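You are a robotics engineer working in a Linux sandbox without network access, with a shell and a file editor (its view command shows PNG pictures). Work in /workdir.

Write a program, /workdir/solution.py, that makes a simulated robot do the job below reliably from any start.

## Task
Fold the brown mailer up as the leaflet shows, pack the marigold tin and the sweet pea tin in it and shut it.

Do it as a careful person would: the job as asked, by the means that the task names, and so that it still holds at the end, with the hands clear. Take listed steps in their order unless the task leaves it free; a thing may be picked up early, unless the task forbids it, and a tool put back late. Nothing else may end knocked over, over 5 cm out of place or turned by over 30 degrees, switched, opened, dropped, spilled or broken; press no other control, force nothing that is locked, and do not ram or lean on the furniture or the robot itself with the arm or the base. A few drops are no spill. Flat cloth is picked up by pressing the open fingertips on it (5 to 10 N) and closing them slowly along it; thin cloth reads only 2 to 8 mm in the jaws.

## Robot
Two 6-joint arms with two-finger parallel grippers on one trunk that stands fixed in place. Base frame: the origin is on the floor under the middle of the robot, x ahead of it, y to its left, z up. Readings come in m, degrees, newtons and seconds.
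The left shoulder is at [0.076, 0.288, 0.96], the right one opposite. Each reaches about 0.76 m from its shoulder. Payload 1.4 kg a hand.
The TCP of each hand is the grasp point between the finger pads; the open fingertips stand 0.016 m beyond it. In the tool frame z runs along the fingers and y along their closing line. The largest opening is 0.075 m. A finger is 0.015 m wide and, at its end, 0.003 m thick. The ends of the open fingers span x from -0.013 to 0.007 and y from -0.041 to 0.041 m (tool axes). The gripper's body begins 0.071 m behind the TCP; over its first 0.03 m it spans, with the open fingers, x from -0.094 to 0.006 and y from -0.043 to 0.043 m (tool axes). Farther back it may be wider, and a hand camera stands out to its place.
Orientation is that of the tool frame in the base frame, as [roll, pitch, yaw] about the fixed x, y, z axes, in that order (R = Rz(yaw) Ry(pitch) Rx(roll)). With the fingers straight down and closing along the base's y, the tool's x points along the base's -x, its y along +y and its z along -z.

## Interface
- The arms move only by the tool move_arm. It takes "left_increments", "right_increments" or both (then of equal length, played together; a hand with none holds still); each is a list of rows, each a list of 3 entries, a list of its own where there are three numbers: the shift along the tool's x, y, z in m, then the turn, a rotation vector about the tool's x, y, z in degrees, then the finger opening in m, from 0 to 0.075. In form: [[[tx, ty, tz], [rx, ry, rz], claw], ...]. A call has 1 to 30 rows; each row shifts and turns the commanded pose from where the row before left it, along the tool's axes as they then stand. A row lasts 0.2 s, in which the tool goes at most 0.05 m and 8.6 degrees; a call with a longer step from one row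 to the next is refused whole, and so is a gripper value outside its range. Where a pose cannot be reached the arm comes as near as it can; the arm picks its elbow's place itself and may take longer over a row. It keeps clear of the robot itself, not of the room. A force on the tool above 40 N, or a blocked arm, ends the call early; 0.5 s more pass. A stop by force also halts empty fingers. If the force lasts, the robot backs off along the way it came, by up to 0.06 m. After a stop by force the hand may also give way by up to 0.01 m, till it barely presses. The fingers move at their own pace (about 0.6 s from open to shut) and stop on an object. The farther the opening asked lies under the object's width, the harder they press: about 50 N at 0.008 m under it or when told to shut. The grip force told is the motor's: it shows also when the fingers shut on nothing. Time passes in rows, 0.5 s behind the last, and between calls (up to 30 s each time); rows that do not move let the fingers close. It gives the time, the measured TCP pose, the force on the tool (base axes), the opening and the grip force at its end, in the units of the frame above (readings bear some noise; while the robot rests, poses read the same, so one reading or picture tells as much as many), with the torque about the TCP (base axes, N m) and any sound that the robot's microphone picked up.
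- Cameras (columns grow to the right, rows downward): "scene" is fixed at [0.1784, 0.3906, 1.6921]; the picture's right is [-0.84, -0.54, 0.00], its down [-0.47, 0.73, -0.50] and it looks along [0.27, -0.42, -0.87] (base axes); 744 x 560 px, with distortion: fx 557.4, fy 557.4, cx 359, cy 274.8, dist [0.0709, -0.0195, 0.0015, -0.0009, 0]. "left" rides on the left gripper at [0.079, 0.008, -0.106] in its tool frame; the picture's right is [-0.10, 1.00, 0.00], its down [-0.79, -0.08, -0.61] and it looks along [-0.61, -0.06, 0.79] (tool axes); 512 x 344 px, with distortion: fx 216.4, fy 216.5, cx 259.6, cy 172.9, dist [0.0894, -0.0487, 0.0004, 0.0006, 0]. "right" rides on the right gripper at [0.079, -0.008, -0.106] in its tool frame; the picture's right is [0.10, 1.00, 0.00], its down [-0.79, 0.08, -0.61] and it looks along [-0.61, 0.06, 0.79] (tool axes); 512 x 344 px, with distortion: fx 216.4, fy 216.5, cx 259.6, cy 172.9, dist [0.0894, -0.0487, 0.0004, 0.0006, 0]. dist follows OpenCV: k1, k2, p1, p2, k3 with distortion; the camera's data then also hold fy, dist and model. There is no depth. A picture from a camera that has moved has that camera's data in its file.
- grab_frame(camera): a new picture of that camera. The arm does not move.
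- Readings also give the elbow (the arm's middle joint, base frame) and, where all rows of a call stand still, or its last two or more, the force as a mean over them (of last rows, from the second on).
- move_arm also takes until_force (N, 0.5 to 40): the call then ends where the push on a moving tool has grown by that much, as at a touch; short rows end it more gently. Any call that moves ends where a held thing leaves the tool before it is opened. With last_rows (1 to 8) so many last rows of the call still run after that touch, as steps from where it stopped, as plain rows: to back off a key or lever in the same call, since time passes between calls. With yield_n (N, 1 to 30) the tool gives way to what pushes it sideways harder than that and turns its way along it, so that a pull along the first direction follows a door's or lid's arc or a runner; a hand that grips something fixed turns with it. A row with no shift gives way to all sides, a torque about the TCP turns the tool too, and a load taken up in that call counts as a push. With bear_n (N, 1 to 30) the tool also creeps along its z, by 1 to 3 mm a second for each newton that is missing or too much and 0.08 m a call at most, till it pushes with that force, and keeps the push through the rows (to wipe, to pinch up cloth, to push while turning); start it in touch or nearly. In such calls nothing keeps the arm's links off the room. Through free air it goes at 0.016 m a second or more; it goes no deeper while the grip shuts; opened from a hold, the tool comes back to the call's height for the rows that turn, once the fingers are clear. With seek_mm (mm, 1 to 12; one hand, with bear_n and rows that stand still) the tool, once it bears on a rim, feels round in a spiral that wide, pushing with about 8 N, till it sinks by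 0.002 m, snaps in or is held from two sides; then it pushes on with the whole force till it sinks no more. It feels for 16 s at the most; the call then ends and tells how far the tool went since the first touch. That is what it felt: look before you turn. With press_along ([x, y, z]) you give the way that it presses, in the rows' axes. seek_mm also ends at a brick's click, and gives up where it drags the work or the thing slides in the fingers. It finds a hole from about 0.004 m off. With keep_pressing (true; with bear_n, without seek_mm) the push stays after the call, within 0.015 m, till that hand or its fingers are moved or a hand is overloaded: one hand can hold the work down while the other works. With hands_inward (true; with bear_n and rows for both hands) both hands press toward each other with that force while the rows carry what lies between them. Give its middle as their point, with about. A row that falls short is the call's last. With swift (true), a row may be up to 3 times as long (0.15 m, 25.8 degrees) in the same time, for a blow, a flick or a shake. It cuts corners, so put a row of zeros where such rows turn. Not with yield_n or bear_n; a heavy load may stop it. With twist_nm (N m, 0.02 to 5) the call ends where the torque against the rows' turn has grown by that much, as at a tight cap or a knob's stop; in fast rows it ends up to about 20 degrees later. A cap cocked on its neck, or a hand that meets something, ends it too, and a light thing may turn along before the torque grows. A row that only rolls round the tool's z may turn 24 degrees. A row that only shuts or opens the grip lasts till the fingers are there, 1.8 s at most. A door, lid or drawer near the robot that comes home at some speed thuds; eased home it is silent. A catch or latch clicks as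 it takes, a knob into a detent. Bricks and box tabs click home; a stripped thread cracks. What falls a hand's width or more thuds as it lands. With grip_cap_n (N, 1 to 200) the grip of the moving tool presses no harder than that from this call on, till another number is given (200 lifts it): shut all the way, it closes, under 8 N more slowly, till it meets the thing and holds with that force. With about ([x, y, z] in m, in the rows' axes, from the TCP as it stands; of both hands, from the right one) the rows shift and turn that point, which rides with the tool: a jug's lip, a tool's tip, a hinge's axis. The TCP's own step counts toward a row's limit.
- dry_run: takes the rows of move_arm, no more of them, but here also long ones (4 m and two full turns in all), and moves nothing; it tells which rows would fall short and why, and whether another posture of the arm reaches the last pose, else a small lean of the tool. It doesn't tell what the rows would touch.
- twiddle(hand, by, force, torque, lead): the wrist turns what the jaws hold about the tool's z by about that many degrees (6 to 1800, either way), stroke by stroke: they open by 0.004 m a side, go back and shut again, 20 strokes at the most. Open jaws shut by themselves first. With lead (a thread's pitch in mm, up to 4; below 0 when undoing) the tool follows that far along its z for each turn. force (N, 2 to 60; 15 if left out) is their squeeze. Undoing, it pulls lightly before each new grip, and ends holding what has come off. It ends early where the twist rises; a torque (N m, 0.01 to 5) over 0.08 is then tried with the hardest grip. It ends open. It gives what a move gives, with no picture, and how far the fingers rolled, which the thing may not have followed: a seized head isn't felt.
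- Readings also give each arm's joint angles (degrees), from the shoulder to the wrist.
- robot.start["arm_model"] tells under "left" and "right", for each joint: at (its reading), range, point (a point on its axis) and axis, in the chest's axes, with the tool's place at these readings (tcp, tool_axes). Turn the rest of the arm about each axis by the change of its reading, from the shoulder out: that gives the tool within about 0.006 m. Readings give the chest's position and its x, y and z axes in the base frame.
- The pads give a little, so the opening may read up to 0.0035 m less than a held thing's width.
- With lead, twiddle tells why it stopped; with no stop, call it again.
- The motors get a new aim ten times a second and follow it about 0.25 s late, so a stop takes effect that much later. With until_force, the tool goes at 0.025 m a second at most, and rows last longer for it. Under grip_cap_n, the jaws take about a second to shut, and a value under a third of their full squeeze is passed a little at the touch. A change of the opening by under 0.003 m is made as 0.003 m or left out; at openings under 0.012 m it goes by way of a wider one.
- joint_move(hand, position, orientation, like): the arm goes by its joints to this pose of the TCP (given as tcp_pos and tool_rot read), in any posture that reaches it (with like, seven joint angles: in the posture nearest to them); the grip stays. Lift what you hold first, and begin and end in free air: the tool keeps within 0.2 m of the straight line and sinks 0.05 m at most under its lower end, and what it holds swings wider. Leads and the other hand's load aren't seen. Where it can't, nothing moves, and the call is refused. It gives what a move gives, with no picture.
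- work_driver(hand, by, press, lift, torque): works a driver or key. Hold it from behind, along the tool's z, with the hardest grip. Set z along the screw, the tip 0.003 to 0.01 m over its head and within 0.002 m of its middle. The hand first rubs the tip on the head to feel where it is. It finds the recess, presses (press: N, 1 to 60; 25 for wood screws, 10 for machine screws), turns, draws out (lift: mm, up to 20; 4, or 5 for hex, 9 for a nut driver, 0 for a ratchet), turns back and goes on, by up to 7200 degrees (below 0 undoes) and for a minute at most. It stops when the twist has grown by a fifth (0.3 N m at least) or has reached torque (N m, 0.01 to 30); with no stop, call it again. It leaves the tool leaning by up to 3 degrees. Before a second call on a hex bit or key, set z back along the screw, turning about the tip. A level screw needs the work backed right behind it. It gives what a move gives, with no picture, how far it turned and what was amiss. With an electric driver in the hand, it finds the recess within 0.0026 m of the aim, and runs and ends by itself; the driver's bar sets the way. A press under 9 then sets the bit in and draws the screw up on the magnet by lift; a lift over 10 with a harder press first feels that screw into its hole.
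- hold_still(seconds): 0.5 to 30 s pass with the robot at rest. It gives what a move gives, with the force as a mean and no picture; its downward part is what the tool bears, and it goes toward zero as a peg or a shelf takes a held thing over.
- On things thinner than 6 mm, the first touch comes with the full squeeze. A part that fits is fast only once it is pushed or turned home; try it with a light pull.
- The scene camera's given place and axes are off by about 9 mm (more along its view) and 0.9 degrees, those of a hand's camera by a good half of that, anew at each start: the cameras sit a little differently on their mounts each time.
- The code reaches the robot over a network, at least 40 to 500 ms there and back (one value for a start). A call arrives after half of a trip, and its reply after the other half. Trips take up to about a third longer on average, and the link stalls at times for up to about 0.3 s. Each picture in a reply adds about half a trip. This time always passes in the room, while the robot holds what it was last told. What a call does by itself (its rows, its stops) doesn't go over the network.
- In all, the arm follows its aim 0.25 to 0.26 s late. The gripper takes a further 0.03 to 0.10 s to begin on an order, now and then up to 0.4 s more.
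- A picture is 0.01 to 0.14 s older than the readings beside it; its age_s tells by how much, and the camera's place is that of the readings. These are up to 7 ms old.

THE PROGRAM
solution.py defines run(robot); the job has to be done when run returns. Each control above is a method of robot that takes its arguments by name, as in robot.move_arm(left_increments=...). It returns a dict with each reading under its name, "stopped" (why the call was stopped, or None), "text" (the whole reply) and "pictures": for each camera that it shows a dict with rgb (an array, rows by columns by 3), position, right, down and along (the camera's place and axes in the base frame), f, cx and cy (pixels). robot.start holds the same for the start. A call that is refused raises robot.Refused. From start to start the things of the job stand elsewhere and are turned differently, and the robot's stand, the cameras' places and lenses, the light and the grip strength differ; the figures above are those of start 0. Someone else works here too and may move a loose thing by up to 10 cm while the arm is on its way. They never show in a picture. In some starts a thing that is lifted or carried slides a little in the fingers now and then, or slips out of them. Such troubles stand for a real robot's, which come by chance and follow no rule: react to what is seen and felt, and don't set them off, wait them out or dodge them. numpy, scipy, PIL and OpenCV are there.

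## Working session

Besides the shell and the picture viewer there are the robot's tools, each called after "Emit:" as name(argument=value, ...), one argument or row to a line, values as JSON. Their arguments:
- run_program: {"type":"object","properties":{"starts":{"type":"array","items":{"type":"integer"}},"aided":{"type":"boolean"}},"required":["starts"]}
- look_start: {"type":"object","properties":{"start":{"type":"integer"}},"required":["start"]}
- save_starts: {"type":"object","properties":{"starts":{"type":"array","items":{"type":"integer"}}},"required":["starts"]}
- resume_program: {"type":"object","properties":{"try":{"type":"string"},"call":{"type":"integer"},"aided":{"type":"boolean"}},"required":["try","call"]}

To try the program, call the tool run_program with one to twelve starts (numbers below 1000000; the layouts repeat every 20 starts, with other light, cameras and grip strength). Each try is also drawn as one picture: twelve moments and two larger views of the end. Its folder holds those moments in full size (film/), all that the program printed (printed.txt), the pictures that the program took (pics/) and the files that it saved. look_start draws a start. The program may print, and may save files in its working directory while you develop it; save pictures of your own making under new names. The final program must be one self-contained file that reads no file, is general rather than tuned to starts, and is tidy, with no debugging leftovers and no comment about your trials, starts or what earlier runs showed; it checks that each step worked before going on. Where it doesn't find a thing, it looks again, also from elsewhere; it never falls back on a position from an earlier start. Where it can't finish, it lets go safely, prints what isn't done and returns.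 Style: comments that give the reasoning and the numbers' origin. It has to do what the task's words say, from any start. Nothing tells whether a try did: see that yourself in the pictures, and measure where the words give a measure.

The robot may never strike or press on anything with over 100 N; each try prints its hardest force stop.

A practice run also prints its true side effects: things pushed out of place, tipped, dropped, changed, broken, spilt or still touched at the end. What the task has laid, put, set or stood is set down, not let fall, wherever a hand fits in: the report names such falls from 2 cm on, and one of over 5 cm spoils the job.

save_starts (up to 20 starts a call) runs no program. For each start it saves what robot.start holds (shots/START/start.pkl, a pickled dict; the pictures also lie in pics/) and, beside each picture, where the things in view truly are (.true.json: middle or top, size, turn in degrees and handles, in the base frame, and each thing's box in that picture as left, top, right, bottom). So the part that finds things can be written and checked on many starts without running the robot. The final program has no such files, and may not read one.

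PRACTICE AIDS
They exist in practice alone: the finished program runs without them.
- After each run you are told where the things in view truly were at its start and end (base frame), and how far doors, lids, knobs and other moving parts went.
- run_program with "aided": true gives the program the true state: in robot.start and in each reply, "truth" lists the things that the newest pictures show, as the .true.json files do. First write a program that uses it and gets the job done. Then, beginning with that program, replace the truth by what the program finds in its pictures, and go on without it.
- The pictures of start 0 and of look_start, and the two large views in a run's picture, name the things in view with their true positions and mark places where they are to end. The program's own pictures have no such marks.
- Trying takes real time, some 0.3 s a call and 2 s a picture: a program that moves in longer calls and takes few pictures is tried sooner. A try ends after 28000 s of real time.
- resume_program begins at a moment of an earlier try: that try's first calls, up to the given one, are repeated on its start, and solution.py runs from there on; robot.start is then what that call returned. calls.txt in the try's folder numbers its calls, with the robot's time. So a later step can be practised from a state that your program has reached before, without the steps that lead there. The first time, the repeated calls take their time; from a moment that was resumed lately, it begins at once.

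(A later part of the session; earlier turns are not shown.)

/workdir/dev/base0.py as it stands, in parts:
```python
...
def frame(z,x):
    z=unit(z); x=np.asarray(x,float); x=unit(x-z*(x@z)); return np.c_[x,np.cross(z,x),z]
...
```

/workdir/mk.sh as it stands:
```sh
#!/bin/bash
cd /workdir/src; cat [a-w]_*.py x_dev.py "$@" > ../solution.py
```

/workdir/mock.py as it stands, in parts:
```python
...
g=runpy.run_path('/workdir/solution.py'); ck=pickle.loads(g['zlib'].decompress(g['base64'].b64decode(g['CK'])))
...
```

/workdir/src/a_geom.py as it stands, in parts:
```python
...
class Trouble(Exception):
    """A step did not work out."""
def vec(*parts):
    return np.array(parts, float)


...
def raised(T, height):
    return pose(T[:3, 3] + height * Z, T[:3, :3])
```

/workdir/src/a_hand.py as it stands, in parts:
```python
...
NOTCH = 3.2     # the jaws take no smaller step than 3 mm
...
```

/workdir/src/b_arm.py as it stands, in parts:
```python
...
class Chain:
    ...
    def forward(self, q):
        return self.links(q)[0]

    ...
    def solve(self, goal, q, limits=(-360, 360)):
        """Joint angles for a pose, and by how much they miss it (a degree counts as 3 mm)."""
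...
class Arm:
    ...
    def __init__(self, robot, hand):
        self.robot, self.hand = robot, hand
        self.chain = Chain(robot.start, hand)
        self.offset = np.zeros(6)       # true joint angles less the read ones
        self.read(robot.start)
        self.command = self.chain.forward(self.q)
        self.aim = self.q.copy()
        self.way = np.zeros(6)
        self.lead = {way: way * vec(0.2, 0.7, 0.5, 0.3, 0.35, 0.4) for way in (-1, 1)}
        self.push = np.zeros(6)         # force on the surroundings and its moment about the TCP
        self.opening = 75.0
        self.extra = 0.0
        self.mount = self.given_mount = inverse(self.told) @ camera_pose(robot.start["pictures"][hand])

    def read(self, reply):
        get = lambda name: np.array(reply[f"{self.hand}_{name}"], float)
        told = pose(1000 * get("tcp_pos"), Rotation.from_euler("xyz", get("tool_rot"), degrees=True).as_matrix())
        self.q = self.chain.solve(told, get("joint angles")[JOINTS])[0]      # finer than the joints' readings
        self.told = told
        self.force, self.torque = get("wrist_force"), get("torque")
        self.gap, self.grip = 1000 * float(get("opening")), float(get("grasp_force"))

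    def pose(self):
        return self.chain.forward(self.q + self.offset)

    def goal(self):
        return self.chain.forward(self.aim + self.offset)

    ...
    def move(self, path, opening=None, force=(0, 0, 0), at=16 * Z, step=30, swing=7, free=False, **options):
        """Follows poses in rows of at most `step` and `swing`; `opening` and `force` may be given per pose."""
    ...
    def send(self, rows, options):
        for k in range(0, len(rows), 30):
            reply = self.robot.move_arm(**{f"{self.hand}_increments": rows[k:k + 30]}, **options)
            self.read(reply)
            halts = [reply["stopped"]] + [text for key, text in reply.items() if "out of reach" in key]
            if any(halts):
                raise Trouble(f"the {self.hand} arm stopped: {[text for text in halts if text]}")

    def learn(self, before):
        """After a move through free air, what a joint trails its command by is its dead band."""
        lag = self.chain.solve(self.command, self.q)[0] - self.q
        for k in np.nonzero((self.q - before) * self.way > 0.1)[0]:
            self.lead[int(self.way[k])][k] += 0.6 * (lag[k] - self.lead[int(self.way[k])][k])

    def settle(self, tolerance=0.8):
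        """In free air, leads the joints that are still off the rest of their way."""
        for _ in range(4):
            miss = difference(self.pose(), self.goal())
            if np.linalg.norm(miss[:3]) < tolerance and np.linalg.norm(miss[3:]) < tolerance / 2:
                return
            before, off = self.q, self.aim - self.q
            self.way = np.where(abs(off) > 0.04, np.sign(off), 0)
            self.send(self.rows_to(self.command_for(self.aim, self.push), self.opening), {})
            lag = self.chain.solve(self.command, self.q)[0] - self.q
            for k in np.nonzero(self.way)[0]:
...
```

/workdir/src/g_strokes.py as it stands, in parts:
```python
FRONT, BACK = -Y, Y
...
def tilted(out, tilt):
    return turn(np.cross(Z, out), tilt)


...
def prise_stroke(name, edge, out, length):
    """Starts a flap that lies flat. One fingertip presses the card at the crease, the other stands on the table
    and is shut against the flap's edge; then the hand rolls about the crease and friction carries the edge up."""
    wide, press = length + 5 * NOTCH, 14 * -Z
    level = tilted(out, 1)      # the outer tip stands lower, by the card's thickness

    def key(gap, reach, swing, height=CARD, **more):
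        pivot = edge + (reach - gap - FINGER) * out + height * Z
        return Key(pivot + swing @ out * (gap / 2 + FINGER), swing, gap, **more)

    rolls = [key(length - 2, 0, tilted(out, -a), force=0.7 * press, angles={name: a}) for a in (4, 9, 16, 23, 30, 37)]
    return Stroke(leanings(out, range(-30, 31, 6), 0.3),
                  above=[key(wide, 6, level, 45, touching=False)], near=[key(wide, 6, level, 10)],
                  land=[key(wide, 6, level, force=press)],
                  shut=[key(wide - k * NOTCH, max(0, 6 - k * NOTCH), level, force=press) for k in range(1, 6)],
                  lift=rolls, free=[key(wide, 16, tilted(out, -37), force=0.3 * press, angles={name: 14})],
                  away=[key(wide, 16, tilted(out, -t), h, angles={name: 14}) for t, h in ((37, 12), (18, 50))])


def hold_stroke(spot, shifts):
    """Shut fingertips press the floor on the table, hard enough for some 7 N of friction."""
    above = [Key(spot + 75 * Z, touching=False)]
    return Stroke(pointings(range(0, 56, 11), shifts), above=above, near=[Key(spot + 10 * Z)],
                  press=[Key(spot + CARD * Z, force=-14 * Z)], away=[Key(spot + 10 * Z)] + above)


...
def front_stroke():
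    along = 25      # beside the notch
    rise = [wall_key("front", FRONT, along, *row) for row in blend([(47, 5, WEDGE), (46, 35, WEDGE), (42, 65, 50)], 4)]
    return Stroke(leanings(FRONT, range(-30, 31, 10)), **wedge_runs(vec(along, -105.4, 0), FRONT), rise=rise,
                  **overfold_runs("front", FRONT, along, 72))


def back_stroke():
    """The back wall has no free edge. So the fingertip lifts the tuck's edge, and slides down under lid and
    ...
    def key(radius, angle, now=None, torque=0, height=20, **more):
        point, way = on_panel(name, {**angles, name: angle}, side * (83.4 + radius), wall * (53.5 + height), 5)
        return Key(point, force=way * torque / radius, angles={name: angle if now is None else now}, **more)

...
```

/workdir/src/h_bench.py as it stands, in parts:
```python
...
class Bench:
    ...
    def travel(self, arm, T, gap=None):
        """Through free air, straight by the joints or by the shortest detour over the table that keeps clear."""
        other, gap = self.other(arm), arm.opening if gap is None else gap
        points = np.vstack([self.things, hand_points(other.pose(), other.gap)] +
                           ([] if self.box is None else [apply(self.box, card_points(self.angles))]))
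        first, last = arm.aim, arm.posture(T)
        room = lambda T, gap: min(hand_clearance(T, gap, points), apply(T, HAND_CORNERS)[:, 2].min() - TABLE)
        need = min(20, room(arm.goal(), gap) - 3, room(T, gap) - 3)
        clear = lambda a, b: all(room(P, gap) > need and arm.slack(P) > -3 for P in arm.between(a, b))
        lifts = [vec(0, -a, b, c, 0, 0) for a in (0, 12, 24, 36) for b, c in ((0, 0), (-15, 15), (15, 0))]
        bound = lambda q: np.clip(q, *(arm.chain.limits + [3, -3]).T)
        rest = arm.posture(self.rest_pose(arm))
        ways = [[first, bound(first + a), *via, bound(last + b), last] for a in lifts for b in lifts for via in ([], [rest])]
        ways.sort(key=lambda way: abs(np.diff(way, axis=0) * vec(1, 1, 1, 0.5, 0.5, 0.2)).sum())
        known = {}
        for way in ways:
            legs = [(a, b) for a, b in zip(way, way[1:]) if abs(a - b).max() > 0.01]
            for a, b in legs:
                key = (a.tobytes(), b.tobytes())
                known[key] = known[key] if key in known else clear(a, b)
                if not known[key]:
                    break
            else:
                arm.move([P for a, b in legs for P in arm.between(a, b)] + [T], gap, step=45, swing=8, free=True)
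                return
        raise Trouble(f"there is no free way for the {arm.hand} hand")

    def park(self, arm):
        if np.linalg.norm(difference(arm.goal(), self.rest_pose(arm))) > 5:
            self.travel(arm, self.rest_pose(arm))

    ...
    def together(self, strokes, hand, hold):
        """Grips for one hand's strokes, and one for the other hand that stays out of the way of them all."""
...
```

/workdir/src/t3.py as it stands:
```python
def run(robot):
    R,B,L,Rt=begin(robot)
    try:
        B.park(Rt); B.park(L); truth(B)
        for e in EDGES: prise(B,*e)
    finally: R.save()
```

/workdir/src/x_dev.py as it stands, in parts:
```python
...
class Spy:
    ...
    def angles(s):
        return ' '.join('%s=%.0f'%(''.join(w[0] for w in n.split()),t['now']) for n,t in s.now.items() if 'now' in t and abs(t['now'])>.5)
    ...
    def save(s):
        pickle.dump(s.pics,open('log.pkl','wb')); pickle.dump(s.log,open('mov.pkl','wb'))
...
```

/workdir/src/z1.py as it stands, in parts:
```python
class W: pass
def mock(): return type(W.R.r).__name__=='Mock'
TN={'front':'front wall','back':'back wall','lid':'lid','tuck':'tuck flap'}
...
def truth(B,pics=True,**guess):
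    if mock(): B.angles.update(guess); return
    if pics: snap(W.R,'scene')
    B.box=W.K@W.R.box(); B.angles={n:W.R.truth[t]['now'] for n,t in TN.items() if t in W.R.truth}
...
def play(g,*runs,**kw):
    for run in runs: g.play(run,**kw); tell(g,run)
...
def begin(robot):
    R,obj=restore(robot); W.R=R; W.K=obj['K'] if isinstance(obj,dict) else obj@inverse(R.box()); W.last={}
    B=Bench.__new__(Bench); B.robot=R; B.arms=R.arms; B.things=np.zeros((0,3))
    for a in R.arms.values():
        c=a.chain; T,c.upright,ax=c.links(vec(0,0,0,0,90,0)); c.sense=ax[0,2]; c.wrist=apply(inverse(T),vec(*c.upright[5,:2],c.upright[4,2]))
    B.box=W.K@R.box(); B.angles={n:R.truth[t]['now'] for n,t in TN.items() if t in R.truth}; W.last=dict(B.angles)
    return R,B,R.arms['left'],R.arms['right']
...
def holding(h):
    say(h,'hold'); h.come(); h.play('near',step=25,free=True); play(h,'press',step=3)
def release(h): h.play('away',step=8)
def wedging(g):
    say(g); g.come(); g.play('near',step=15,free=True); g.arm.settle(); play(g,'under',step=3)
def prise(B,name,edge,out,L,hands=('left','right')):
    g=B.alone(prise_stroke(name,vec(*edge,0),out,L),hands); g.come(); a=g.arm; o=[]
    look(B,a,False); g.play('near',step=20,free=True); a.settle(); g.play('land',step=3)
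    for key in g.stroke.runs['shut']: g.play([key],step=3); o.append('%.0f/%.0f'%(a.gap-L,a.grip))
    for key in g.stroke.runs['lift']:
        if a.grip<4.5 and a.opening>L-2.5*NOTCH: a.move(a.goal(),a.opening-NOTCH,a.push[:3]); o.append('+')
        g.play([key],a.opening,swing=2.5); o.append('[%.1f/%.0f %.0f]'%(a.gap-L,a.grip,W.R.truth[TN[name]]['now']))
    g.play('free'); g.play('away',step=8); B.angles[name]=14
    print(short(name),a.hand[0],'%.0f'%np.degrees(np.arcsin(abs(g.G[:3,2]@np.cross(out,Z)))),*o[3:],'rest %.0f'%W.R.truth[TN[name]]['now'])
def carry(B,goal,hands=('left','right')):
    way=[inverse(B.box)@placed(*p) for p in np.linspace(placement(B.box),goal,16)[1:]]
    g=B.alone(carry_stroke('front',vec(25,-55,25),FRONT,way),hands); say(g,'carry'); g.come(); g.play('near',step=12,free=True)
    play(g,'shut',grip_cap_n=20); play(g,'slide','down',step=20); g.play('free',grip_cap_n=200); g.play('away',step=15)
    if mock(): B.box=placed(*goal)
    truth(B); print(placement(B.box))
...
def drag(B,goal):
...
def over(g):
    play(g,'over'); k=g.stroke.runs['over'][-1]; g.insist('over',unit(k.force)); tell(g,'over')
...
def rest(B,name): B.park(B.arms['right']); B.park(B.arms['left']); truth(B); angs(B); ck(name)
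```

Emit:
resume_program(
  try="018_start17",
  call=46,
  aided=true,
)

```text
start 17: the program ran to its end; ended at 431 s after 231 calls; force stops 0; side effects: none; picture: runs/043_start17/film.png
truly, at the start (base frame, m): brown mailer middle [0.356, 0.076, 0.741], turned -77.0 degrees; marigold tin middle [0.4, -0.254, 0.764], turned -82.0 degrees; brown mailer inside top [0.36, 0.076, 0.742], turned -77.0 degrees; sweet pea tin middle [0.49, -0.235, 0.764], turned -74.0 degrees; brown mailer front wall middle [0.279, 0.058, 0.741], turned to 0.0 degrees (shut 90.0, open 0.0); brown mailer left front ear middle [0.256, 0.162, 0.741], turned to -0.0 degrees (shut 90.0, open 0.0); brown mailer left outer wall middle [0.331, 0.185, 0.741], turned to -0.0 degrees (shut 90.0, open 0.0); brown mailer left wall top middle [0.324, 0.212, 0.741], turned to 0.0 degrees (shut 90.0, open 0.0); brown mailer back wall middle [0.434, 0.094, 0.741], turned to -0.0 degrees (shut 90.0, open 0.0); brown mailer left back ear middle [0.408, 0.197, 0.741], turned to 0.0 degrees (shut 90.0, open 0.0); brown mailer right front ear middle [0.304, -0.046, 0.741], turned to -0.0 degrees (shut 90.0, open 0.0); brown mailer right outer wall middle [0.381, -0.034, 0.741], turned to -0.0 degrees (shut 90.0, open 0.0); brown mailer left inner wall middle [0.318, 0.239, 0.741], turned to 0.0 degrees (shut 90.0, open 0.0); seed tin board middle [0.445, -0.244, 0.745], turned -78.0 degrees; brown mailer right wall top middle [0.388, -0.061, 0.741], turned to 0.0 degrees (shut 90.0, open 0.0); brown mailer right back ear middle [0.456, -0.011, 0.741], turned to 0.0 degrees (shut 90.0, open 0.0)
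truly, at the end (base frame, m): brown mailer middle [0.358, 0.082, 0.741], turned -77.0 degrees; marigold tin middle [0.4, -0.254, 0.764], turned -82.0 degrees; brown mailer inside top [0.362, 0.083, 0.742], turned -77.0 degrees; sweet pea tin middle [0.49, -0.235, 0.764], turned -74.0 degrees; brown mailer tuck flap middle [0.585, 0.135, 0.741], turned to 0.4 degrees (shut 90.0, open 0.0); brown mailer lid middle [0.512, 0.118, 0.741], turned to 0.0 degrees (shut 90.0, open 0.0); brown mailer left lid wing middle [0.492, 0.212, 0.742], turned to 2.3 degrees (shut 90.0, open 0.0); brown mailer right lid wing middle [0.535, 0.024, 0.742], turned to 2.0 degrees (shut 90.0, open 0.0); brown mailer back wall middle [0.435, 0.1, 0.741], turned to -0.0 degrees (shut 90.0, open 0.0); brown mailer left back ear middle [0.41, 0.203, 0.742], turned to 1.5 degrees (shut 90.0, open 0.0); mailer leaflet middle [0.794, 0.151, 0.873], turned -93.0 degrees; brown mailer right back ear middle [0.458, -0.004, 0.746], turned to 12.9 degrees (shut 90.0, open 0.0); brown mailer left outer wall middle [0.332, 0.191, 0.741], turned to 0.1 degrees (shut 90.0, open 0.0); brown mailer right outer wall middle [0.383, -0.027, 0.741], turned to 0.0 degrees (shut 90.0, open 0.0); brown mailer left wall top middle [0.326, 0.219, 0.741], turned to -0.6 degrees (shut 90.0, open 0.0); brown mailer right wall top middle [0.389, -0.055, 0.741], turned to -0.2 degrees (shut 90.0, open 0.0)
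truly, parts that move: brown mailer front wall turns from 90 (shut) to 0 (open) degrees: 0 at the start, 0 to 9.3 on the way, 0 at the end; brown mailer left front ear turns from 90 (shut) to 0 (open) degrees: -0 at the start, -0 to 17.8 on the way, 1.9 at the end; brown mailer left outer wall turns from 90 (shut) to 0 (open) degrees: -0 at the start, -0.3 to 0.2 on the way, 0.1 at the end; brown mailer left wall top turns from 90 (shut) to 0 (open) degrees: 0 at the start, -2.4 to 8.6 on the way, -0.6 at the end; brown mailer back wall turns from 90 (shut) to 0 (open) degrees: -0 at the start, -0 to -0 on the way, -0 at the end; brown mailer left back ear turns from 90 (shut) to 0 (open) degrees: 0 at the start, 0 to 17.4 on the way, 1.5 at the end; brown mailer right front ear turns from 90 (shut) to 0 (open) degrees: -0 at the start, -0 to 25.3 on the way, 5.5 at the end; brown mailer right outer wall turns from 90 (shut) to 0 (open) degrees: -0 at the start, -0.1 to 0.1 on the way, 0 at the end
ri r 6 4/5 1/4 + [-3.0/3 4] + [-6.4/0 0] + [-9.5/0 0] [-9.5/0 0] [-9.7/0 0] [-9.7/0 0] rest 0
rw l 30 4/3 2/8 [1.6/6 4] [1.3/6 10] [1.1/4 18] + [-3.2/0 1] + [-6.6/0 1] + [-10.2/0 1] rest 2
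rbe l 18 5/10 1/3 + [-1.8/7 6] [-2.1/6 11] [-2.1/6 18] [-2.3/4 25] + [-5.4/5 32] [-5.4/5 39] rest 13
rfe l 0 5/10 2/10 [1.8/7 5] [1.5/6 10] [1.3/4 18] [0.8/3 25] + [-3.5/0 4] + [-6.9/0 4] rest 5
li l 0 5/8 2/10 [1.1/7 4] [0.8/6 8] [0.8/6 13] [0.6/5 18] [0.6/4 23] + [-4.0/0 4] rest 5
lw l 24 4/6 2/6 [1.8/7 5] [1.6/6 10] [1.3/4 18] + [-3.2/0 0] + [-6.6/0 1] + [-10.2/0 1] rest 2
lbe l 6 5/8 1/6 [0.8/5 5] [0.8/5 10] [0.6/4 17] + [-4.0/0 0] + [-7.4/0 0] + [-11.0/0 0] rest 1
lfe l 0 5/6 1/8 [1.3/8 5] [0.8/6 10] [0.6/4 18] + [-3.8/0 0] + [-7.4/0 0] + [-11.0/0 0] rest 2
f l 6 4/6 1/5 [1.4/5 4] [1.1/3 9] + [-3.2/0 0] + [-6.5/0 0] + [-10.1/0 0] [-10.1/0 0] rest 0
t l 18 4/8 1/5 [0.8/4 4] + [-2.1/4 9] [-3.3/0 0] + [-6.6/0 0] + [-10.0/0 0] [-10.2/0 0] rest 0
```

```bash
cd /workdir; python3 - <<'E'
p='src/g_strokes.py'; s=open(p).read()
s=s.replace("rolls = [key(length - 2, 0, tilted(out, -a), force=0.7 * press, angles={name: a}) for a in (4, 9, 16, 23, 30, 37)]","rolls = [key(length - 2 * NOTCH, 0, tilted(out, -a), force=0.5 * press, angles={name: a}) for a in (8, 22, 37)]")
s=s.replace("for k in range(1, 6)],\n                  lift","for k in range(1, 8)],\n                  lift")
open(p,'w').write(s)
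p='src/z1.py'; s=open(p).read()
s=s.replace("        if a.grip<4.5 and a.opening>L-2.5*NOTCH: a.move(a.goal(),a.opening-NOTCH,a.push[:3]); o.append('+')\n","").replace("*o[3:]","*o[2:]")
open(p,'w').write(s)
E
./mk.sh y_ck.py z1.py z2.py t3.py; time python3 mock.py | tail -3 | cut -c1-200
```

```text
mock ok ['ri r 6 6/0 3/0 0/0 -3/0 -6/0 [-6.4/0 -0] [-6.4/0 -0] [-6.4/0 -0] rest -0', 'rw l 30 6/0 3/0 0/0 -3/0 -6/0 [-6.4/0 0] [-6.4/0 0] [-6.4/0 0] rest 0', 'rbe l 18 6/0 3/0 -0/0 -3/0 -6/0 [-6.4/0 0
real	0m1.394s
user	0m1.490s
sys	0m0.044s
```

Emit:
resume_program(
  try="018_start17",
  call=46,
  aided=true,
)

```text
start 17: the program ran to its end; ended at 399 s after 195 calls; force stops 0; side effects: none; picture: runs/044_start17/film.png
truly, at the start (base frame, m): brown mailer middle [0.356, 0.076, 0.741], turned -77.0 degrees; marigold tin middle [0.4, -0.254, 0.764], turned -82.0 degrees; brown mailer inside top [0.36, 0.076, 0.742], turned -77.0 degrees; sweet pea tin middle [0.49, -0.235, 0.764], turned -74.0 degrees; brown mailer front wall middle [0.279, 0.058, 0.741], turned to 0.0 degrees (shut 90.0, open 0.0); brown mailer left front ear middle [0.256, 0.162, 0.741], turned to -0.0 degrees (shut 90.0, open 0.0); brown mailer left outer wall middle [0.331, 0.185, 0.741], turned to -0.0 degrees (shut 90.0, open 0.0); brown mailer left wall top middle [0.324, 0.212, 0.741], turned to 0.0 degrees (shut 90.0, open 0.0); brown mailer back wall middle [0.434, 0.094, 0.741], turned to -0.0 degrees (shut 90.0, open 0.0); brown mailer left back ear middle [0.408, 0.197, 0.741], turned to 0.0 degrees (shut 90.0, open 0.0); brown mailer right front ear middle [0.304, -0.046, 0.741], turned to -0.0 degrees (shut 90.0, open 0.0); brown mailer right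 outer wall middle [0.381, -0.034, 0.741], turned to -0.0 degrees (shut 90.0, open 0.0); brown mailer left inner wall middle [0.318, 0.239, 0.741], turned to 0.0 degrees (shut 90.0, open 0.0); seed tin board middle [0.445, -0.244, 0.745], turned -78.0 degrees; brown mailer right wall top middle [0.388, -0.061, 0.741], turned to 0.0 degrees (shut 90.0, open 0.0); brown mailer right back ear middle [0.456, -0.011, 0.741], turned to 0.0 degrees (shut 90.0, open 0.0)
truly, at the end (base frame, m): brown mailer middle [0.353, 0.08, 0.741], turned -79.0 degrees; marigold tin middle [0.4, -0.254, 0.764], turned -82.0 degrees; brown mailer inside top [0.356, 0.08, 0.742], turned -79.0 degrees; sweet pea tin middle [0.49, -0.235, 0.764], turned -74.0 degrees; brown mailer tuck flap middle [0.582, 0.122, 0.741], turned to 0.0 degrees (shut 90.0, open 0.0); brown mailer lid middle [0.508, 0.108, 0.741], turned to 0.0 degrees (shut 90.0, open 0.0); brown mailer left lid wing middle [0.492, 0.204, 0.741], turned to 0.6 degrees (shut 90.0, open 0.0); brown mailer right lid wing middle [0.527, 0.014, 0.743], turned to 6.4 degrees (shut 90.0, open 0.0); brown mailer back wall middle [0.431, 0.094, 0.741], turned to -0.0 degrees (shut 90.0, open 0.0); mailer leaflet middle [0.794, 0.151, 0.873], turned -93.0 degrees; brown mailer left back ear middle [0.41, 0.198, 0.745], turned to 10.4 degrees (shut 90.0, open 0.0); brown mailer right back ear middle [0.449, -0.011, 0.745], turned to 10.6 degrees (shut 90.0, open 0.0); brown mailer left outer wall middle [0.332, 0.19, 0.741], turned to 0.2 degrees (shut 90.0, open 0.0); brown mailer right outer wall middle [0.373, -0.031, 0.741], turned to 0.0 degrees (shut 90.0, open 0.0); brown mailer left wall top middle [0.327, 0.217, 0.741], turned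 to -0.3 degrees (shut 90.0, open 0.0); brown mailer right wall top middle [0.378, -0.058, 0.741], turned to -0.2 degrees (shut 90.0, open 0.0)
truly, parts that move: brown mailer front wall turns from 90 (shut) to 0 (open) degrees: 0 at the start, -0.1 to 0.1 on the way, 0 at the end; brown mailer left front ear turns from 90 (shut) to 0 (open) degrees: -0 at the start, -0 to 37.6 on the way, 10.5 at the end; brown mailer left outer wall turns from 90 (shut) to 0 (open) degrees: -0 at the start, -0.1 to 0.2 on the way, 0.2 at the end; brown mailer left wall top turns from 90 (shut) to 0 (open) degrees: 0 at the start, -0.4 to 4.4 on the way, -0.3 at the end; brown mailer back wall turns from 90 (shut) to 0 (open) degrees: -0 at the start, -0.1 to -0 on the way, -0 at the end; brown mailer left back ear turns from 90 (shut) to 0 (open) degrees: 0 at the start, 0 to 37.1 on the way, 10.4 at the end; brown mailer right front ear turns from 90 (shut) to 0 (open) degrees: -0 at the start, -0 to 8.5 on the way, 1.6 at the end; brown mailer right outer wall turns from 90 (shut) to 0 (open) degrees: -0 at the start, -0.2 to -0 on the way, 0 at the end
ri r 6 8/8 4/4 0/5 -2/5 -5/6 [-5.2/6 8] [-5.4/6 18] [-5.4/5 33] rest 11
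rw l 30 7/4 4/5 0/3 -2/7 -5/6 [-5.4/6 8] [-5.4/6 22] [-6.8/0 1] rest 6
rbe l 18 7/4 4/6 1/6 -2/6 -6/5 [-5.9/4 9] [-6.2/4 23] [-6.2/4 38] rest 10
rfe l 0 9/10 5/10 2/11 -1/11 -4/10 [-5.0/6 8] [-6.4/0 0] [-6.6/0 0] rest 2
li l 0 7/3 5/10 1/3 -2/6 -5/5 [-5.2/5 8] [-5.2/6 18] [-5.2/5 33] rest 11
lw l 24 6/0 5/7 -0/2 -2/13 -5/6 [-4.9/5 8] [-6.3/0 0] [-6.6/0 0] rest 0
lbe l 6 7/2 4/6 1/6 -2/7 -5/6 [-5.4/6 8] [-5.4/6 22] [-5.4/6 37] rest 10
lfe l 0 8/10 5/7 1/6 -2/5 -4/9 [-5.2/6 9] [-5.2/6 23] [-5.2/5 38] rest 10
f l 6 7/2 3/1 0/1 -3/6 -6/2 [-6.8/0 0] [-6.8/0 0] [-7.0/0 0] rest 0
t l 12 6/0 3/0 -0/0 -3/3 -6/2 [-6.9/0 0] [-7.1/0 0] [-7.4/0 0] rest 0
```

```bash
cd /workdir; sed -i 's/level = tilted(out, 1) /level = tilted(out, 3) /' src/g_strokes.py; sed -i 's/\*o\[2:\]/*o/' src/z1.py; ./mk.sh y_ck.py z1.py z2.py t3.py; python3 mock.py | tail -3 | cut -c1-100
```

```text
mock ok ['ri r 6 13/0 10/0 6/0 3/0 0/0 -3/0 -6/0 [-6.4/0 -0] [-6.4/0 -0] [-6.4/0 -0] rest -0', 'rw l
```

Emit:
resume_program(
  try="018_start17",
  call=46,
  aided=true,
)

```text
start 17: the program ran to its end; ended at 408 s after 202 calls; force stops 0; side effects: none; picture: runs/045_start17/film.png
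truly, at the start (base frame, m): brown mailer middle [0.356, 0.076, 0.741], turned -77.0 degrees; marigold tin middle [0.4, -0.254, 0.764], turned -82.0 degrees; brown mailer inside top [0.36, 0.076, 0.742], turned -77.0 degrees; sweet pea tin middle [0.49, -0.235, 0.764], turned -74.0 degrees; brown mailer front wall middle [0.279, 0.058, 0.741], turned to 0.0 degrees (shut 90.0, open 0.0); brown mailer left front ear middle [0.256, 0.162, 0.741], turned to -0.0 degrees (shut 90.0, open 0.0); brown mailer left outer wall middle [0.331, 0.185, 0.741], turned to -0.0 degrees (shut 90.0, open 0.0); brown mailer left wall top middle [0.324, 0.212, 0.741], turned to 0.0 degrees (shut 90.0, open 0.0); brown mailer back wall middle [0.434, 0.094, 0.741], turned to -0.0 degrees (shut 90.0, open 0.0); brown mailer left back ear middle [0.408, 0.197, 0.741], turned to 0.0 degrees (shut 90.0, open 0.0); brown mailer right front ear middle [0.304, -0.046, 0.741], turned to -0.0 degrees (shut 90.0, open 0.0); brown mailer right outer wall middle [0.381, -0.034, 0.741], turned to -0.0 degrees (shut 90.0, open 0.0); brown mailer left inner wall middle [0.318, 0.239, 0.741], turned to 0.0 degrees (shut 90.0, open 0.0); seed tin board middle [0.445, -0.244, 0.745], turned -78.0 degrees; brown mailer right wall top middle [0.388, -0.061, 0.741], turned to 0.0 degrees (shut 90.0, open 0.0); brown mailer right back ear middle [0.456, -0.011, 0.741], turned to 0.0 degrees (shut 90.0, open 0.0)
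truly, at the end (base frame, m): brown mailer middle [0.345, 0.093, 0.741], turned -81.0 degrees; marigold tin middle [0.4, -0.254, 0.764], turned -82.0 degrees; brown mailer inside top [0.349, 0.094, 0.742], turned -81.0 degrees; sweet pea tin middle [0.49, -0.235, 0.764], turned -74.0 degrees; brown mailer tuck flap middle [0.575, 0.131, 0.741], turned to 0.0 degrees (shut 90.0, open 0.0); brown mailer lid middle [0.501, 0.119, 0.741], turned to 0.0 degrees (shut 90.0, open 0.0); brown mailer left lid wing middle [0.487, 0.215, 0.741], turned to 0.2 degrees (shut 90.0, open 0.0); brown mailer right lid wing middle [0.518, 0.024, 0.741], turned to 0.0 degrees (shut 90.0, open 0.0); brown mailer back wall middle [0.423, 0.106, 0.741], turned to -0.0 degrees (shut 90.0, open 0.0); brown mailer left back ear middle [0.405, 0.211, 0.747], turned to 13.7 degrees (shut 90.0, open 0.0); mailer leaflet middle [0.794, 0.151, 0.873], turned -93.0 degrees; brown mailer right back ear middle [0.439, 0.001, 0.741], turned to 0.0 degrees (shut 90.0, open 0.0); brown mailer left outer wall middle [0.327, 0.204, 0.741], turned to 0.1 degrees (shut 90.0, open 0.0); brown mailer right outer wall middle [0.363, -0.017, 0.741], turned to 0.0 degrees (shut 90.0, open 0.0); brown mailer left wall top middle [0.322, 0.232, 0.741], turned to -0.2 degrees (shut 90.0, open 0.0); brown mailer right wall top middle [0.368, -0.045, 0.741], turned to -0.2 degrees (shut 90.0, open 0.0)
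truly, parts that move: brown mailer front wall turns from 90 (shut) to 0 (open) degrees: 0 at the start, -0.2 to 39.8 on the way, 14.7 at the end; brown mailer left front ear turns from 90 (shut) to 0 (open) degrees: -0 at the start, -0 to 39.6 on the way, 14.3 at the end; brown mailer left outer wall turns from 90 (shut) to 0 (open) degrees: -0 at the start, -0.1 to 0.3 on the way, 0.1 at the end; brown mailer left wall top turns from 90 (shut) to 0 (open) degrees: 0 at the start, -0.3 to 3.5 on the way, -0.2 at the end; brown mailer back wall turns from 90 (shut) to 0 (open) degrees: -0 at the start, -0.1 to -0 on the way, -0 at the end; brown mailer left back ear turns from 90 (shut) to 0 (open) degrees: 0 at the start, 0 to 38.5 on the way, 13.7 at the end; brown mailer right front ear turns from 90 (shut) to 0 (open) degrees: -0 at the start, -0 to 38.8 on the way, 13.8 at the end; brown mailer right outer wall turns from 90 (shut) to 0 (open) degrees: -0 at the start, -0.1 to -0 on the way, 0 at the end
ri r 6 13/1 10/4 7/4 3/1 0/1 -3/0 -7/1 [-6.9/0 0] [-7.1/0 0] [-7.1/0 0] rest 0
rw l 30 13/0 10/1 6/0 3/0 -0/0 -4/0 -6/2 [-6.6/0 0] [-6.8/0 0] [-7.1/0 0] rest 0
rbe l 24 13/0 10/1 6/1 4/4 -0/1 -3/1 -6/0 [-6.2/0 0] [-6.4/0 0] [-6.4/0 0] rest 0
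rfe l 0 13/0 9/0 6/0 3/0 0/2 -3/2 -5/4 [-5.4/4 10] [-5.4/4 24] [-5.4/4 39] rest 14
li l 0 12/0 10/4 7/2 3/2 0/0 -2/1 -6/5 [-5.7/5 9] [-5.7/4 20] [-5.7/4 34] rest 12
lw l 24 13/2 11/4 6/2 4/3 0/2 -2/4 -6/3 [-5.6/2 10] [-6.6/0 0] [-6.6/0 0] rest 0
lbe l 6 12/0 10/2 7/2 3/1 0/2 -2/3 -6/2 [-5.9/1 9] [-5.9/2 24] [-5.9/1 38] rest 14
lfe l 0 12/0 10/5 6/0 3/1 1/0 -3/3 -5/5 [-5.2/5 10] [-5.2/4 24] [-5.2/4 40] rest 14
f l 6 13/0 10/0 6/0 4/6 1/6 -2/5 -4/10 [-4.9/7 11] [-5.1/7 25] [-5.1/8 40] rest 15
t l 24 13/0 10/1 7/0 3/0 -0/0 -3/0 -6/0 [-6.4/0 0] [-6.4/0 0] [-6.6/0 0] rest 0
```

```bash
cd /workdir; python3 - <<'E'
p='src/g_strokes.py'; s=open(p).read()
s=s.replace("rolls = [key(length - 2 * NOTCH, 0, tilted(out, -a), force=0.5 * press, angles={name: a}) for a in (8, 22, 37)]","rolls = [key(length - NOTCH, 0, tilted(out, -a), force=0.5 * press, angles={name: a}) for a in (3, 24, 37)]")
s=s.replace("wide, press = length + 5 * NOTCH","wide, press = length + 6 * NOTCH").replace("for k in range(1, 8)],\n                  lift=rolls,","for k in range(1, 9)],\n                  start=rolls[:2], lift=rolls[2:],")
open(p,'w').write(s)
p='src/z1.py'; s=open(p).read()
old=s[s.index("    for key in g.stroke.runs['shut']"):s.index("    g.play('free'); g.play('away',step=8); B.angles[name]=14")]
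new='''    bias=0
    for k,key in enumerate(g.stroke.runs['shut']):
        if k==7 and a.grip>=3: break
        key.frame=key.frame@pose(0*Z,tilted(out,bias)); g.play([key],step=3); o.append('%.0f'%a.grip)
        if k: bias+=np.clip(.2*(a.grip-5),-.6,.6)
    o.append('b%.1f'%(3+bias))
    for run in('start','lift'): g.play(run,a.opening,swing=4); o.append('[%.1f/%.0f %.0f]'%(a.gap-L,a.grip,W.R.truth[TN[name]]['now']))
'''
open(p,'w').write(s.replace(old,new))
E
./mk.sh y_ck.py z1.py z2.py t3.py; python3 mock.py | tail -3 | cut -c1-100
```

```text
mock ok ['ri r 6 0 0 0 0 0 0 0 0 b-1.2 [-6.4/0 -0] [-6.4/0 -0] rest -0', 'rw l 30 0 0 0 0 0 0 0 0 b-
```

Emit:
resume_program(
  try="018_start17",
  call=46,
  aided=true,
)

```text
start 17: the program crashed; ended at 261 s after 110 calls; force stops 0; side effects: none; picture: runs/046_start17/film.png
truly, at the start (base frame, m): brown mailer middle [0.356, 0.076, 0.741], turned -77.0 degrees; marigold tin middle [0.4, -0.254, 0.764], turned -82.0 degrees; brown mailer inside top [0.36, 0.076, 0.742], turned -77.0 degrees; sweet pea tin middle [0.49, -0.235, 0.764], turned -74.0 degrees; brown mailer front wall middle [0.279, 0.058, 0.741], turned to 0.0 degrees (shut 90.0, open 0.0); brown mailer left front ear middle [0.256, 0.162, 0.741], turned to -0.0 degrees (shut 90.0, open 0.0); brown mailer left outer wall middle [0.331, 0.185, 0.741], turned to -0.0 degrees (shut 90.0, open 0.0); brown mailer left wall top middle [0.324, 0.212, 0.741], turned to 0.0 degrees (shut 90.0, open 0.0); brown mailer back wall middle [0.434, 0.094, 0.741], turned to -0.0 degrees (shut 90.0, open 0.0); brown mailer left back ear middle [0.408, 0.197, 0.741], turned to 0.0 degrees (shut 90.0, open 0.0); brown mailer right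 front ear middle [0.304, -0.046, 0.741], turned to -0.0 degrees (shut 90.0, open 0.0); brown mailer right outer wall middle [0.381, -0.034, 0.741], turned to -0.0 degrees (shut 90.0, open 0.0); brown mailer left inner wall middle [0.318, 0.239, 0.741], turned to 0.0 degrees (shut 90.0, open 0.0); seed tin board middle [0.445, -0.244, 0.745], turned -78.0 degrees; brown mailer right wall top middle [0.388, -0.061, 0.741], turned to 0.0 degrees (shut 90.0, open 0.0); brown mailer right back ear middle [0.456, -0.011, 0.741], turned to 0.0 degrees (shut 90.0, open 0.0)
truly, at the end (base frame, m): brown mailer middle [0.353, 0.091, 0.741], turned -79.0 degrees; marigold tin middle [0.4, -0.254, 0.764], turned -82.0 degrees; brown mailer inside top [0.357, 0.092, 0.742], turned -79.0 degrees; sweet pea tin middle [0.49, -0.235, 0.764], turned -74.0 degrees; brown mailer left lid wing middle [0.492, 0.217, 0.741], turned to 0.6 degrees (shut 90.0, open 0.0); brown mailer left back ear middle [0.409, 0.211, 0.741], turned to 0.1 degrees (shut 90.0, open 0.0); brown mailer lid middle [0.508, 0.122, 0.741], turned to 0.0 degrees (shut 90.0, open 0.0); brown mailer tuck flap middle [0.582, 0.136, 0.741], turned to 0.1 degrees (shut 90.0, open 0.0); brown mailer back wall middle [0.432, 0.107, 0.741], turned to -0.0 degrees (shut 90.0, open 0.0); brown mailer left outer wall middle [0.332, 0.201, 0.741], turned to 0.0 degrees (shut 90.0, open 0.0); brown mailer left wall top middle [0.326, 0.229, 0.741], turned to -0.1 degrees (shut 90.0, open 0.0); brown mailer left inner wall middle [0.321, 0.256, 0.746], turned to 10.4 degrees (shut 90.0, open 0.0); brown mailer right lid wing middle [0.529, 0.028, 0.746], turned to 14.2 degrees (shut 90.0, open 0.0); brown mailer right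 back ear middle [0.45, 0.002, 0.747], turned to 14.1 degrees (shut 90.0, open 0.0); brown mailer left front ear middle [0.256, 0.181, 0.741], turned to 0.0 degrees (shut 90.0, open 0.0); brown mailer front wall middle [0.276, 0.076, 0.741], turned to 0.0 degrees (shut 90.0, open 0.0)
truly, parts that move: brown mailer front wall turns from 90 (shut) to 0 (open) degrees: 0 at the start, 0 to 0 on the way, 0 at the end; brown mailer left front ear turns from 90 (shut) to 0 (open) degrees: -0 at the start, -0 to -0 on the way, 0 at the end; brown mailer left outer wall turns from 90 (shut) to 0 (open) degrees: -0 at the start, -0.1 to 0.1 on the way, 0 at the end; brown mailer left wall top turns from 90 (shut) to 0 (open) degrees: 0 at the start, -0.3 to 5.7 on the way, -0.1 at the end; brown mailer back wall turns from 90 (shut) to 0 (open) degrees: -0 at the start, -0.1 to -0 on the way, -0 at the end; brown mailer left back ear turns from 90 (shut) to 0 (open) degrees: 0 at the start, 0 to 0.1 on the way, 0.1 at the end; brown mailer right front ear turns from 90 (shut) to 0 (open) degrees: -0 at the start, -0 to 38.3 on the way, 13.8 at the end; brown mailer right outer wall turns from 90 (shut) to 0 (open) degrees: -0 at the start, -0.1 to -0 on the way, 0 at the end
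ri r 6 2 4 3 4 5 6 5 b2.4 [-2.5/2 19] [-2.5/2 31] rest 10
rw l 30 0 1 3 8 0 2 6 b1.6 [-2.7/4 25] [-3.2/1 39] rest 14
rbe l 18 0 0 4 3 3 4 8 b1.7 [-2.1/3 26] [-2.6/1 39] rest 14
rfe l 0 0 3 0 9 1 8 5 b2.6 [-2.8/2 25] [-3.0/2 38] rest 14
li l 0 0 3 4 1 9 2 9 b2.4 [-2.5/3 20] [-2.8/2 32] rest 10
Traceback (most recent call last):
  File "solution.py", line 1061, in run
    for e in EDGES: prise(B,*e)
                    ~~~~~^^^^^^
  File "solution.py", line 959, in prise
    for run in('start','lift'): g.play(run,a.opening,swing=4); o.append('[%.1f/%.0f %.0f]'%(a.gap-L,a.grip,W.R.truth[TN[name]]['now']))
                                ~~~~~~^^^^^^^^^^^^^^^^^^^^^^^
  File "solution.py", line 783, in play
    self.arm.move(self.poses(keys), [key.gap for key in keys] if gap is None else gap,
    ~~~~~~~~~~~~~^^^^^^^^^^^^^^^^^^^^^^^^^^^^^^^^^^^^^^^^^^^^^^^^^^^^^^^^^^^^^^^^^^^^^
  File "solution.py", line 282, in move
    self.send(rows, options)
    ~~~~~~~~~^^^^^^^^^^^^^^^
  File "solution.py", line 306, in send
    raise Trouble(f"the {self.hand} arm stopped: {[text for text in halts if text]}")
<run_path>.Trouble: the left arm stopped: ['stopped in row 5 (left hand): the held thing left the tool; the commanded pose is now the measured one']
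```

```bash
cd /workdir; python3 - <<'E'
p='src/b_arm.py'; s=open(p).read()
s=s.replace('''            if any(halts):
                raise Trouble(f"the {self.hand} arm stopped: {[text for text in halts if text]}")
''','''            if any(halts):
                self.take_command(self.told)
                self.unsure = True
                raise Trouble(f"the {self.hand} arm stopped: {[text for text in halts if text]}")

    def take_command(self, T):
        self.command, self.aim = T, self.chain.solve(T, self.q)[0]
        self.way, self.push = np.zeros(6), np.zeros(6)

    def make_sure(self):
        """A stop leaves the command only roughly known; a move by the joints, in free air, sets it exactly."""
        if self.unsure:
            T = self.chain.forward(self.aim)
            angles = Rotation.from_matrix(T[:3, :3]).as_euler("xyz", degrees=True)
            self.read(self.robot.joint_move(hand=self.hand, position=(T[:3, 3] / 1000).tolist(),
                                            orientation=angles.tolist(), like=np.insert(self.aim, 2, 0).tolist()))
            self.take_command(T)
            self.unsure = False
''')
s=s.replace('''        self.command = self.chain.forward(self.q)
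        self.aim = self.q.copy()
        self.way = np.zeros(6)
''','''        self.take_command(self.told)
        self.unsure = True
''').replace("        self.push = np.zeros(6)         # force on the surroundings and its moment about the TCP\n","")
open(p,'w').write(s)
p='src/h_bench.py'; s=open(p).read()
s=s.replace("gap, step=45, swing=8, free=True)\n                return","gap, step=45, swing=8, free=True)\n                return arm.make_sure()")
open(p,'w').write(s)
p='src/z1.py'; s=open(p).read()
s=s.replace("        c=a.chain; T,c.upright","        a.unsure=getattr(a,'unsure',False); c=a.chain; T,c.upright")
s=s.replace("def prise(B,name,edge,out,L,hands=('left','right')):","def prise(B,name,*args):\n    for k in range(4):\n        prise1(B,name,*args)\n        if mock() or W.R.truth[TN[name]]['now']>8: return\ndef prise1(B,name,edge,out,L,hands=('left','right')):")
s=s.replace("    for run in('start','lift'): g.play(run,a.opening,swing=4); o.append('[%.1f/%.0f %.0f]'%(a.gap-L,a.grip,W.R.truth[TN[name]]['now']))\n    g.play('free'); g.play('away',step=8);","""    try:
        for run in('start','lift'): g.play(run,a.opening,swing=4); o.append('[%.1f/%.1f %.0f]'%(a.gap-L,a.grip,W.R.truth[TN[name]]['now']))
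        g.play('free')
    except Trouble as e: o.append('STOP'); a.move(raised(a.goal(),10),L+19,step=4)
    g.play('away',step=8);""")
open(p,'w').write(s)
E
cat > src/t3.py <<'E'
def run(robot):
    R,B,L,Rt=begin(robot)
    try:
        B.park(Rt); B.park(L); truth(B)
        prise(B,'right inner',(193,0),X,50.3); prise(B,'left inner',(-193,0),-X,50.3)
        drag(B,(350,105,-5))
        prise(B,'front',(25,-105.4),FRONT,51.9); prise(B,'tuck',(0,257),BACK,47.2); rest(B,'set')
        (g,),h=B.together([back_stroke()],'left',hold_stroke(vec(0,-32,0),[(u,v,0) for u in(-30,0,30) for v in(-6,0,10)]))
        holding(h); wedging(g); play(g,'rise'); over(g); play(g,'back'); g.play('away'); truth(B,back=86,lid=-5); release(h)
        (g,),h=B.together([front_stroke()],'right',hold_stroke(vec(0,5,0),[(u,v,0) for u in(-30,0,30) for v in(-5,0,5)]))
        B.park(Rt); holding(h); wedging(g); play(g,'rise'); over(g); play(g,'back'); g.play('away'); truth(B,front=86); release(h)
        carry(B,(350,130,-90)); rest(B,'canon')
    finally: R.save()
E
./mk.sh y_ck.py z1.py t3.py; python3 mock.py | tail -3 | cut -c1-100
```

```text
mock ok ['ri r 6 0 0 0 0 0 0 0 0 b-1.2 [-6.4/0.0 -0] [-6.4/0.0 -0] rest -0', 'li l 0 0 0 0 0 0 0 0 0
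```

Emit:
resume_program(
  try="018_start17",
  call=46,
  aided=true,
)

```text
start 17: the program ran to its end; ended at 365 s after 137 calls; force stops 0; side effects: none; picture: runs/047_start17/film.png
truly, at the start (base frame, m): brown mailer middle [0.356, 0.076, 0.741], turned -77.0 degrees; marigold tin middle [0.4, -0.254, 0.764], turned -82.0 degrees; brown mailer inside top [0.36, 0.076, 0.742], turned -77.0 degrees; sweet pea tin middle [0.49, -0.235, 0.764], turned -74.0 degrees; brown mailer front wall middle [0.279, 0.058, 0.741], turned to 0.0 degrees (shut 90.0, open 0.0); brown mailer left front ear middle [0.256, 0.162, 0.741], turned to -0.0 degrees (shut 90.0, open 0.0); brown mailer left outer wall middle [0.331, 0.185, 0.741], turned to -0.0 degrees (shut 90.0, open 0.0); brown mailer left wall top middle [0.324, 0.212, 0.741], turned to 0.0 degrees (shut 90.0, open 0.0); brown mailer back wall middle [0.434, 0.094, 0.741], turned to -0.0 degrees (shut 90.0, open 0.0); brown mailer left back ear middle [0.408, 0.197, 0.741], turned to 0.0 degrees (shut 90.0, open 0.0); brown mailer right front ear middle [0.304, -0.046, 0.741], turned to -0.0 degrees (shut 90.0, open 0.0); brown mailer right outer wall middle [0.381, -0.034, 0.741], turned to -0.0 degrees (shut 90.0, open 0.0); brown mailer left inner wall middle [0.318, 0.239, 0.741], turned to 0.0 degrees (shut 90.0, open 0.0); seed tin board middle [0.445, -0.244, 0.745], turned -78.0 degrees; brown mailer right wall top middle [0.388, -0.061, 0.741], turned to 0.0 degrees (shut 90.0, open 0.0); brown mailer right back ear middle [0.456, -0.011, 0.741], turned to 0.0 degrees (shut 90.0, open 0.0)
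truly, at the end (base frame, m): brown mailer middle [0.347, 0.141, 0.741], turned -88.0 degrees; marigold tin middle [0.4, -0.254, 0.764], turned -82.0 degrees; brown mailer inside top [0.351, 0.141, 0.742], turned -88.0 degrees; sweet pea tin middle [0.49, -0.235, 0.764], turned -74.0 degrees; brown mailer left inner wall middle [0.342, 0.309, 0.746], turned to 11.1 degrees (shut 90.0, open 0.0); brown mailer left wall top middle [0.342, 0.282, 0.741], turned to 0.0 degrees (shut 90.0, open 0.0); brown mailer left lid wing middle [0.431, 0.241, 0.842], turned to 0.1 degrees (shut 90.0, open 0.0); brown mailer left outer wall middle [0.343, 0.253, 0.741], turned to 0.1 degrees (shut 90.0, open 0.0); brown mailer left back ear middle [0.408, 0.25, 0.763], turned to -5.7 degrees (shut 90.0, open 0.0); seed tin board middle [0.445, -0.244, 0.745], turned -78.0 degrees; brown mailer tuck flap middle [0.45, 0.145, 0.913], turned to 9.1 degrees (shut 90.0, open 0.0); brown mailer lid middle [0.433, 0.144, 0.84], turned to 5.5 degrees (shut 90.0, open 0.0); brown mailer front wall middle [0.289, 0.139, 0.766], turned to 79.7 degrees (shut 90.0, open 0.0); brown mailer back wall middle [0.41, 0.143, 0.765], turned to 68.9 degrees (shut 90.0, open 0.0); brown mailer right lid wing middle [0.437, 0.047, 0.842], turned to 0.1 degrees (shut 90.0, open 0.0)
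truly, parts that move: brown mailer front wall turns from 90 (shut) to 0 (open) degrees: 0 at the start, 0 to 146.5 on the way, 79.7 at the end; brown mailer left front ear turns from 90 (shut) to 0 (open) degrees: -0 at the start, -18.4 to -0 on the way, -6.1 at the end; brown mailer left outer wall turns from 90 (shut) to 0 (open) degrees: -0 at the start, -0.1 to 0.2 on the way, 0.1 at the end; brown mailer left wall top turns from 90 (shut) to 0 (open) degrees: 0 at the start, -0.3 to 5.2 on the way, 0 at the end; brown mailer back wall turns from 90 (shut) to 0 (open) degrees: -0 at the start, -0.1 to 146.5 on the way, 68.9 at the end; brown mailer left back ear turns from 90 (shut) to 0 (open) degrees: 0 at the start, -14.5 to 0 on the way, -5.7 at the end; brown mailer right front ear turns from 90 (shut) to 0 (open) degrees: -0 at the start, -18.4 to -0 on the way, -6.1 at the end; brown mailer right outer wall turns from 90 (shut) to 0 (open) degrees: -0 at the start, -0.1 to 0.2 on the way, 0.1 at the end
ri r 6 0 3 4 6 3 5 5 b2.1 [-3.3/1.8 20] [-3.3/1.8 32] rest 8
li l 0 0 4 1 7 5 5 2 8 b2.5 [-5.2/7.3 21] [-5.2/7.1 34] rest 11
drag 10 -112.0 left up [0.17, -0.0, 0.98] x [-1.0, 0.0, 0.2] at [0. 0. 3.]
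90 slide lag [ -7. -10.   1.] g69.8/0 F [1. 4. 6.] li=11 [-23.   3.  61.] 
[353.7  85.9 -17.4]
drag 10 -112.0 left up [0.17, -0.0, 0.98] x [-1.0, 0.0, 0.2] at [0. 0. 3.]
96 slide lag [-7.  1.  1.] g69.8/1 F [3. 1. 6.]  [-7.  7.  8.] 
[348.1  96.2  -9.8]
f l 0 0 0 0 3 9 6 2 9 b2.1 [-5.1/8.8 25] [-5.1/8.6 38] rest 13
t l 0 0 1 4 5 4 4 9 b2.4 [-2.3/2.9 25] [-3.3/0.1 8] rest 8
{'f': 13, 't': 8, 'li': 11, 'ri': 8}
CK set 137
hold right up [-0.0, -0.82, 0.57] x [-1.0, 0.0, -0.0] at [-0. -0.  2.]
140 press lag [7. 6. 6.] g0.0/41 F [-1. -4. 17.] f=13 ri=8  
 left up [-0.34, -0.0, 0.94] x [-0.9, 0.0, -0.3] at [-1.  0.  4.]
147 under lag [-1. -6. -2.] g0.0/41 F [-0.  6.  1.] t=8  
149 rise lag [ 2.  3. -8.] g0.0/41 F [1. 5. 4.] b=71 l=7 t=10  
150 over lag [ 6. -3.  1.] g0.0/41 F [-2.  8. 11.] b=146 l=-0 lbe=-14 rbe=-14  
150 over lag [ 6. -3.  1.] g0.0/41 F [-2.  8. 11.]   
151 back lag [2. 0. 3.] g0.0/41 F [-2. -2.  3.] b=74 l=5 lbe=-6 rbe=-6  
hold left up [-0.0, -0.0, 1.0] x [-1.0, -0.0, 0.0] at [0. 0. 2.]
158 press lag [ 1. -1.  1.] g0.0/41 F [ 0. -0. 17.]   
 right up [-0.0, -0.0, 1.0] x [-1.0, -0.0, 0.0] at [0. 0. 0.]
165 under lag [ 1.  1. -0.] g0.0/41 F [ 1. -0.  0.]   
166 rise lag [-0.  3.  3.] g0.0/41 F [-1. -4. -3.] f=57  
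167 over lag [ 1.  4. -1.] g0.0/41 F [-3. -8.  6.] f=144 lfe=-12 rfe=-12  
168 over lag [1. 3. 0.] g0.0/41 F [-1. -7.  8.] f=146 lfe=-18 rfe=-18  
169 back lag [0. 1. 1.] g0.0/41 F [ 2.  1. -1.] f=80 lfe=-6 rfe=-6  
carry left up [-0.0, -0.0, 1.0] x [-1.0, -0.0, 0.0] at [0. 0. 2.]
176 shut lag [ 1. -2.  3.] g13.2/0 F [-7.  4.  0.]  [-0.  2. -0.] 
177 slide lag [-2.  0.  1.] g1.4/23 F [ 0. -0. -2.] f=86 b=70 [ -2.  31. -81.] 4
178 down lag [-2.  0. -0.] g1.4/22 F [ 1. -1.  2.]  [ -2.  31. -81.] 3
[351.4 128.1 -90.6]
{'f': 80, 'b': 69, 'l': 6, 't': 9, 'li': 11, 'lfe': -6, 'lbe': -6, 'ri': 8, 'rfe': -6, 'rbe': -6}
CK canon 183
```

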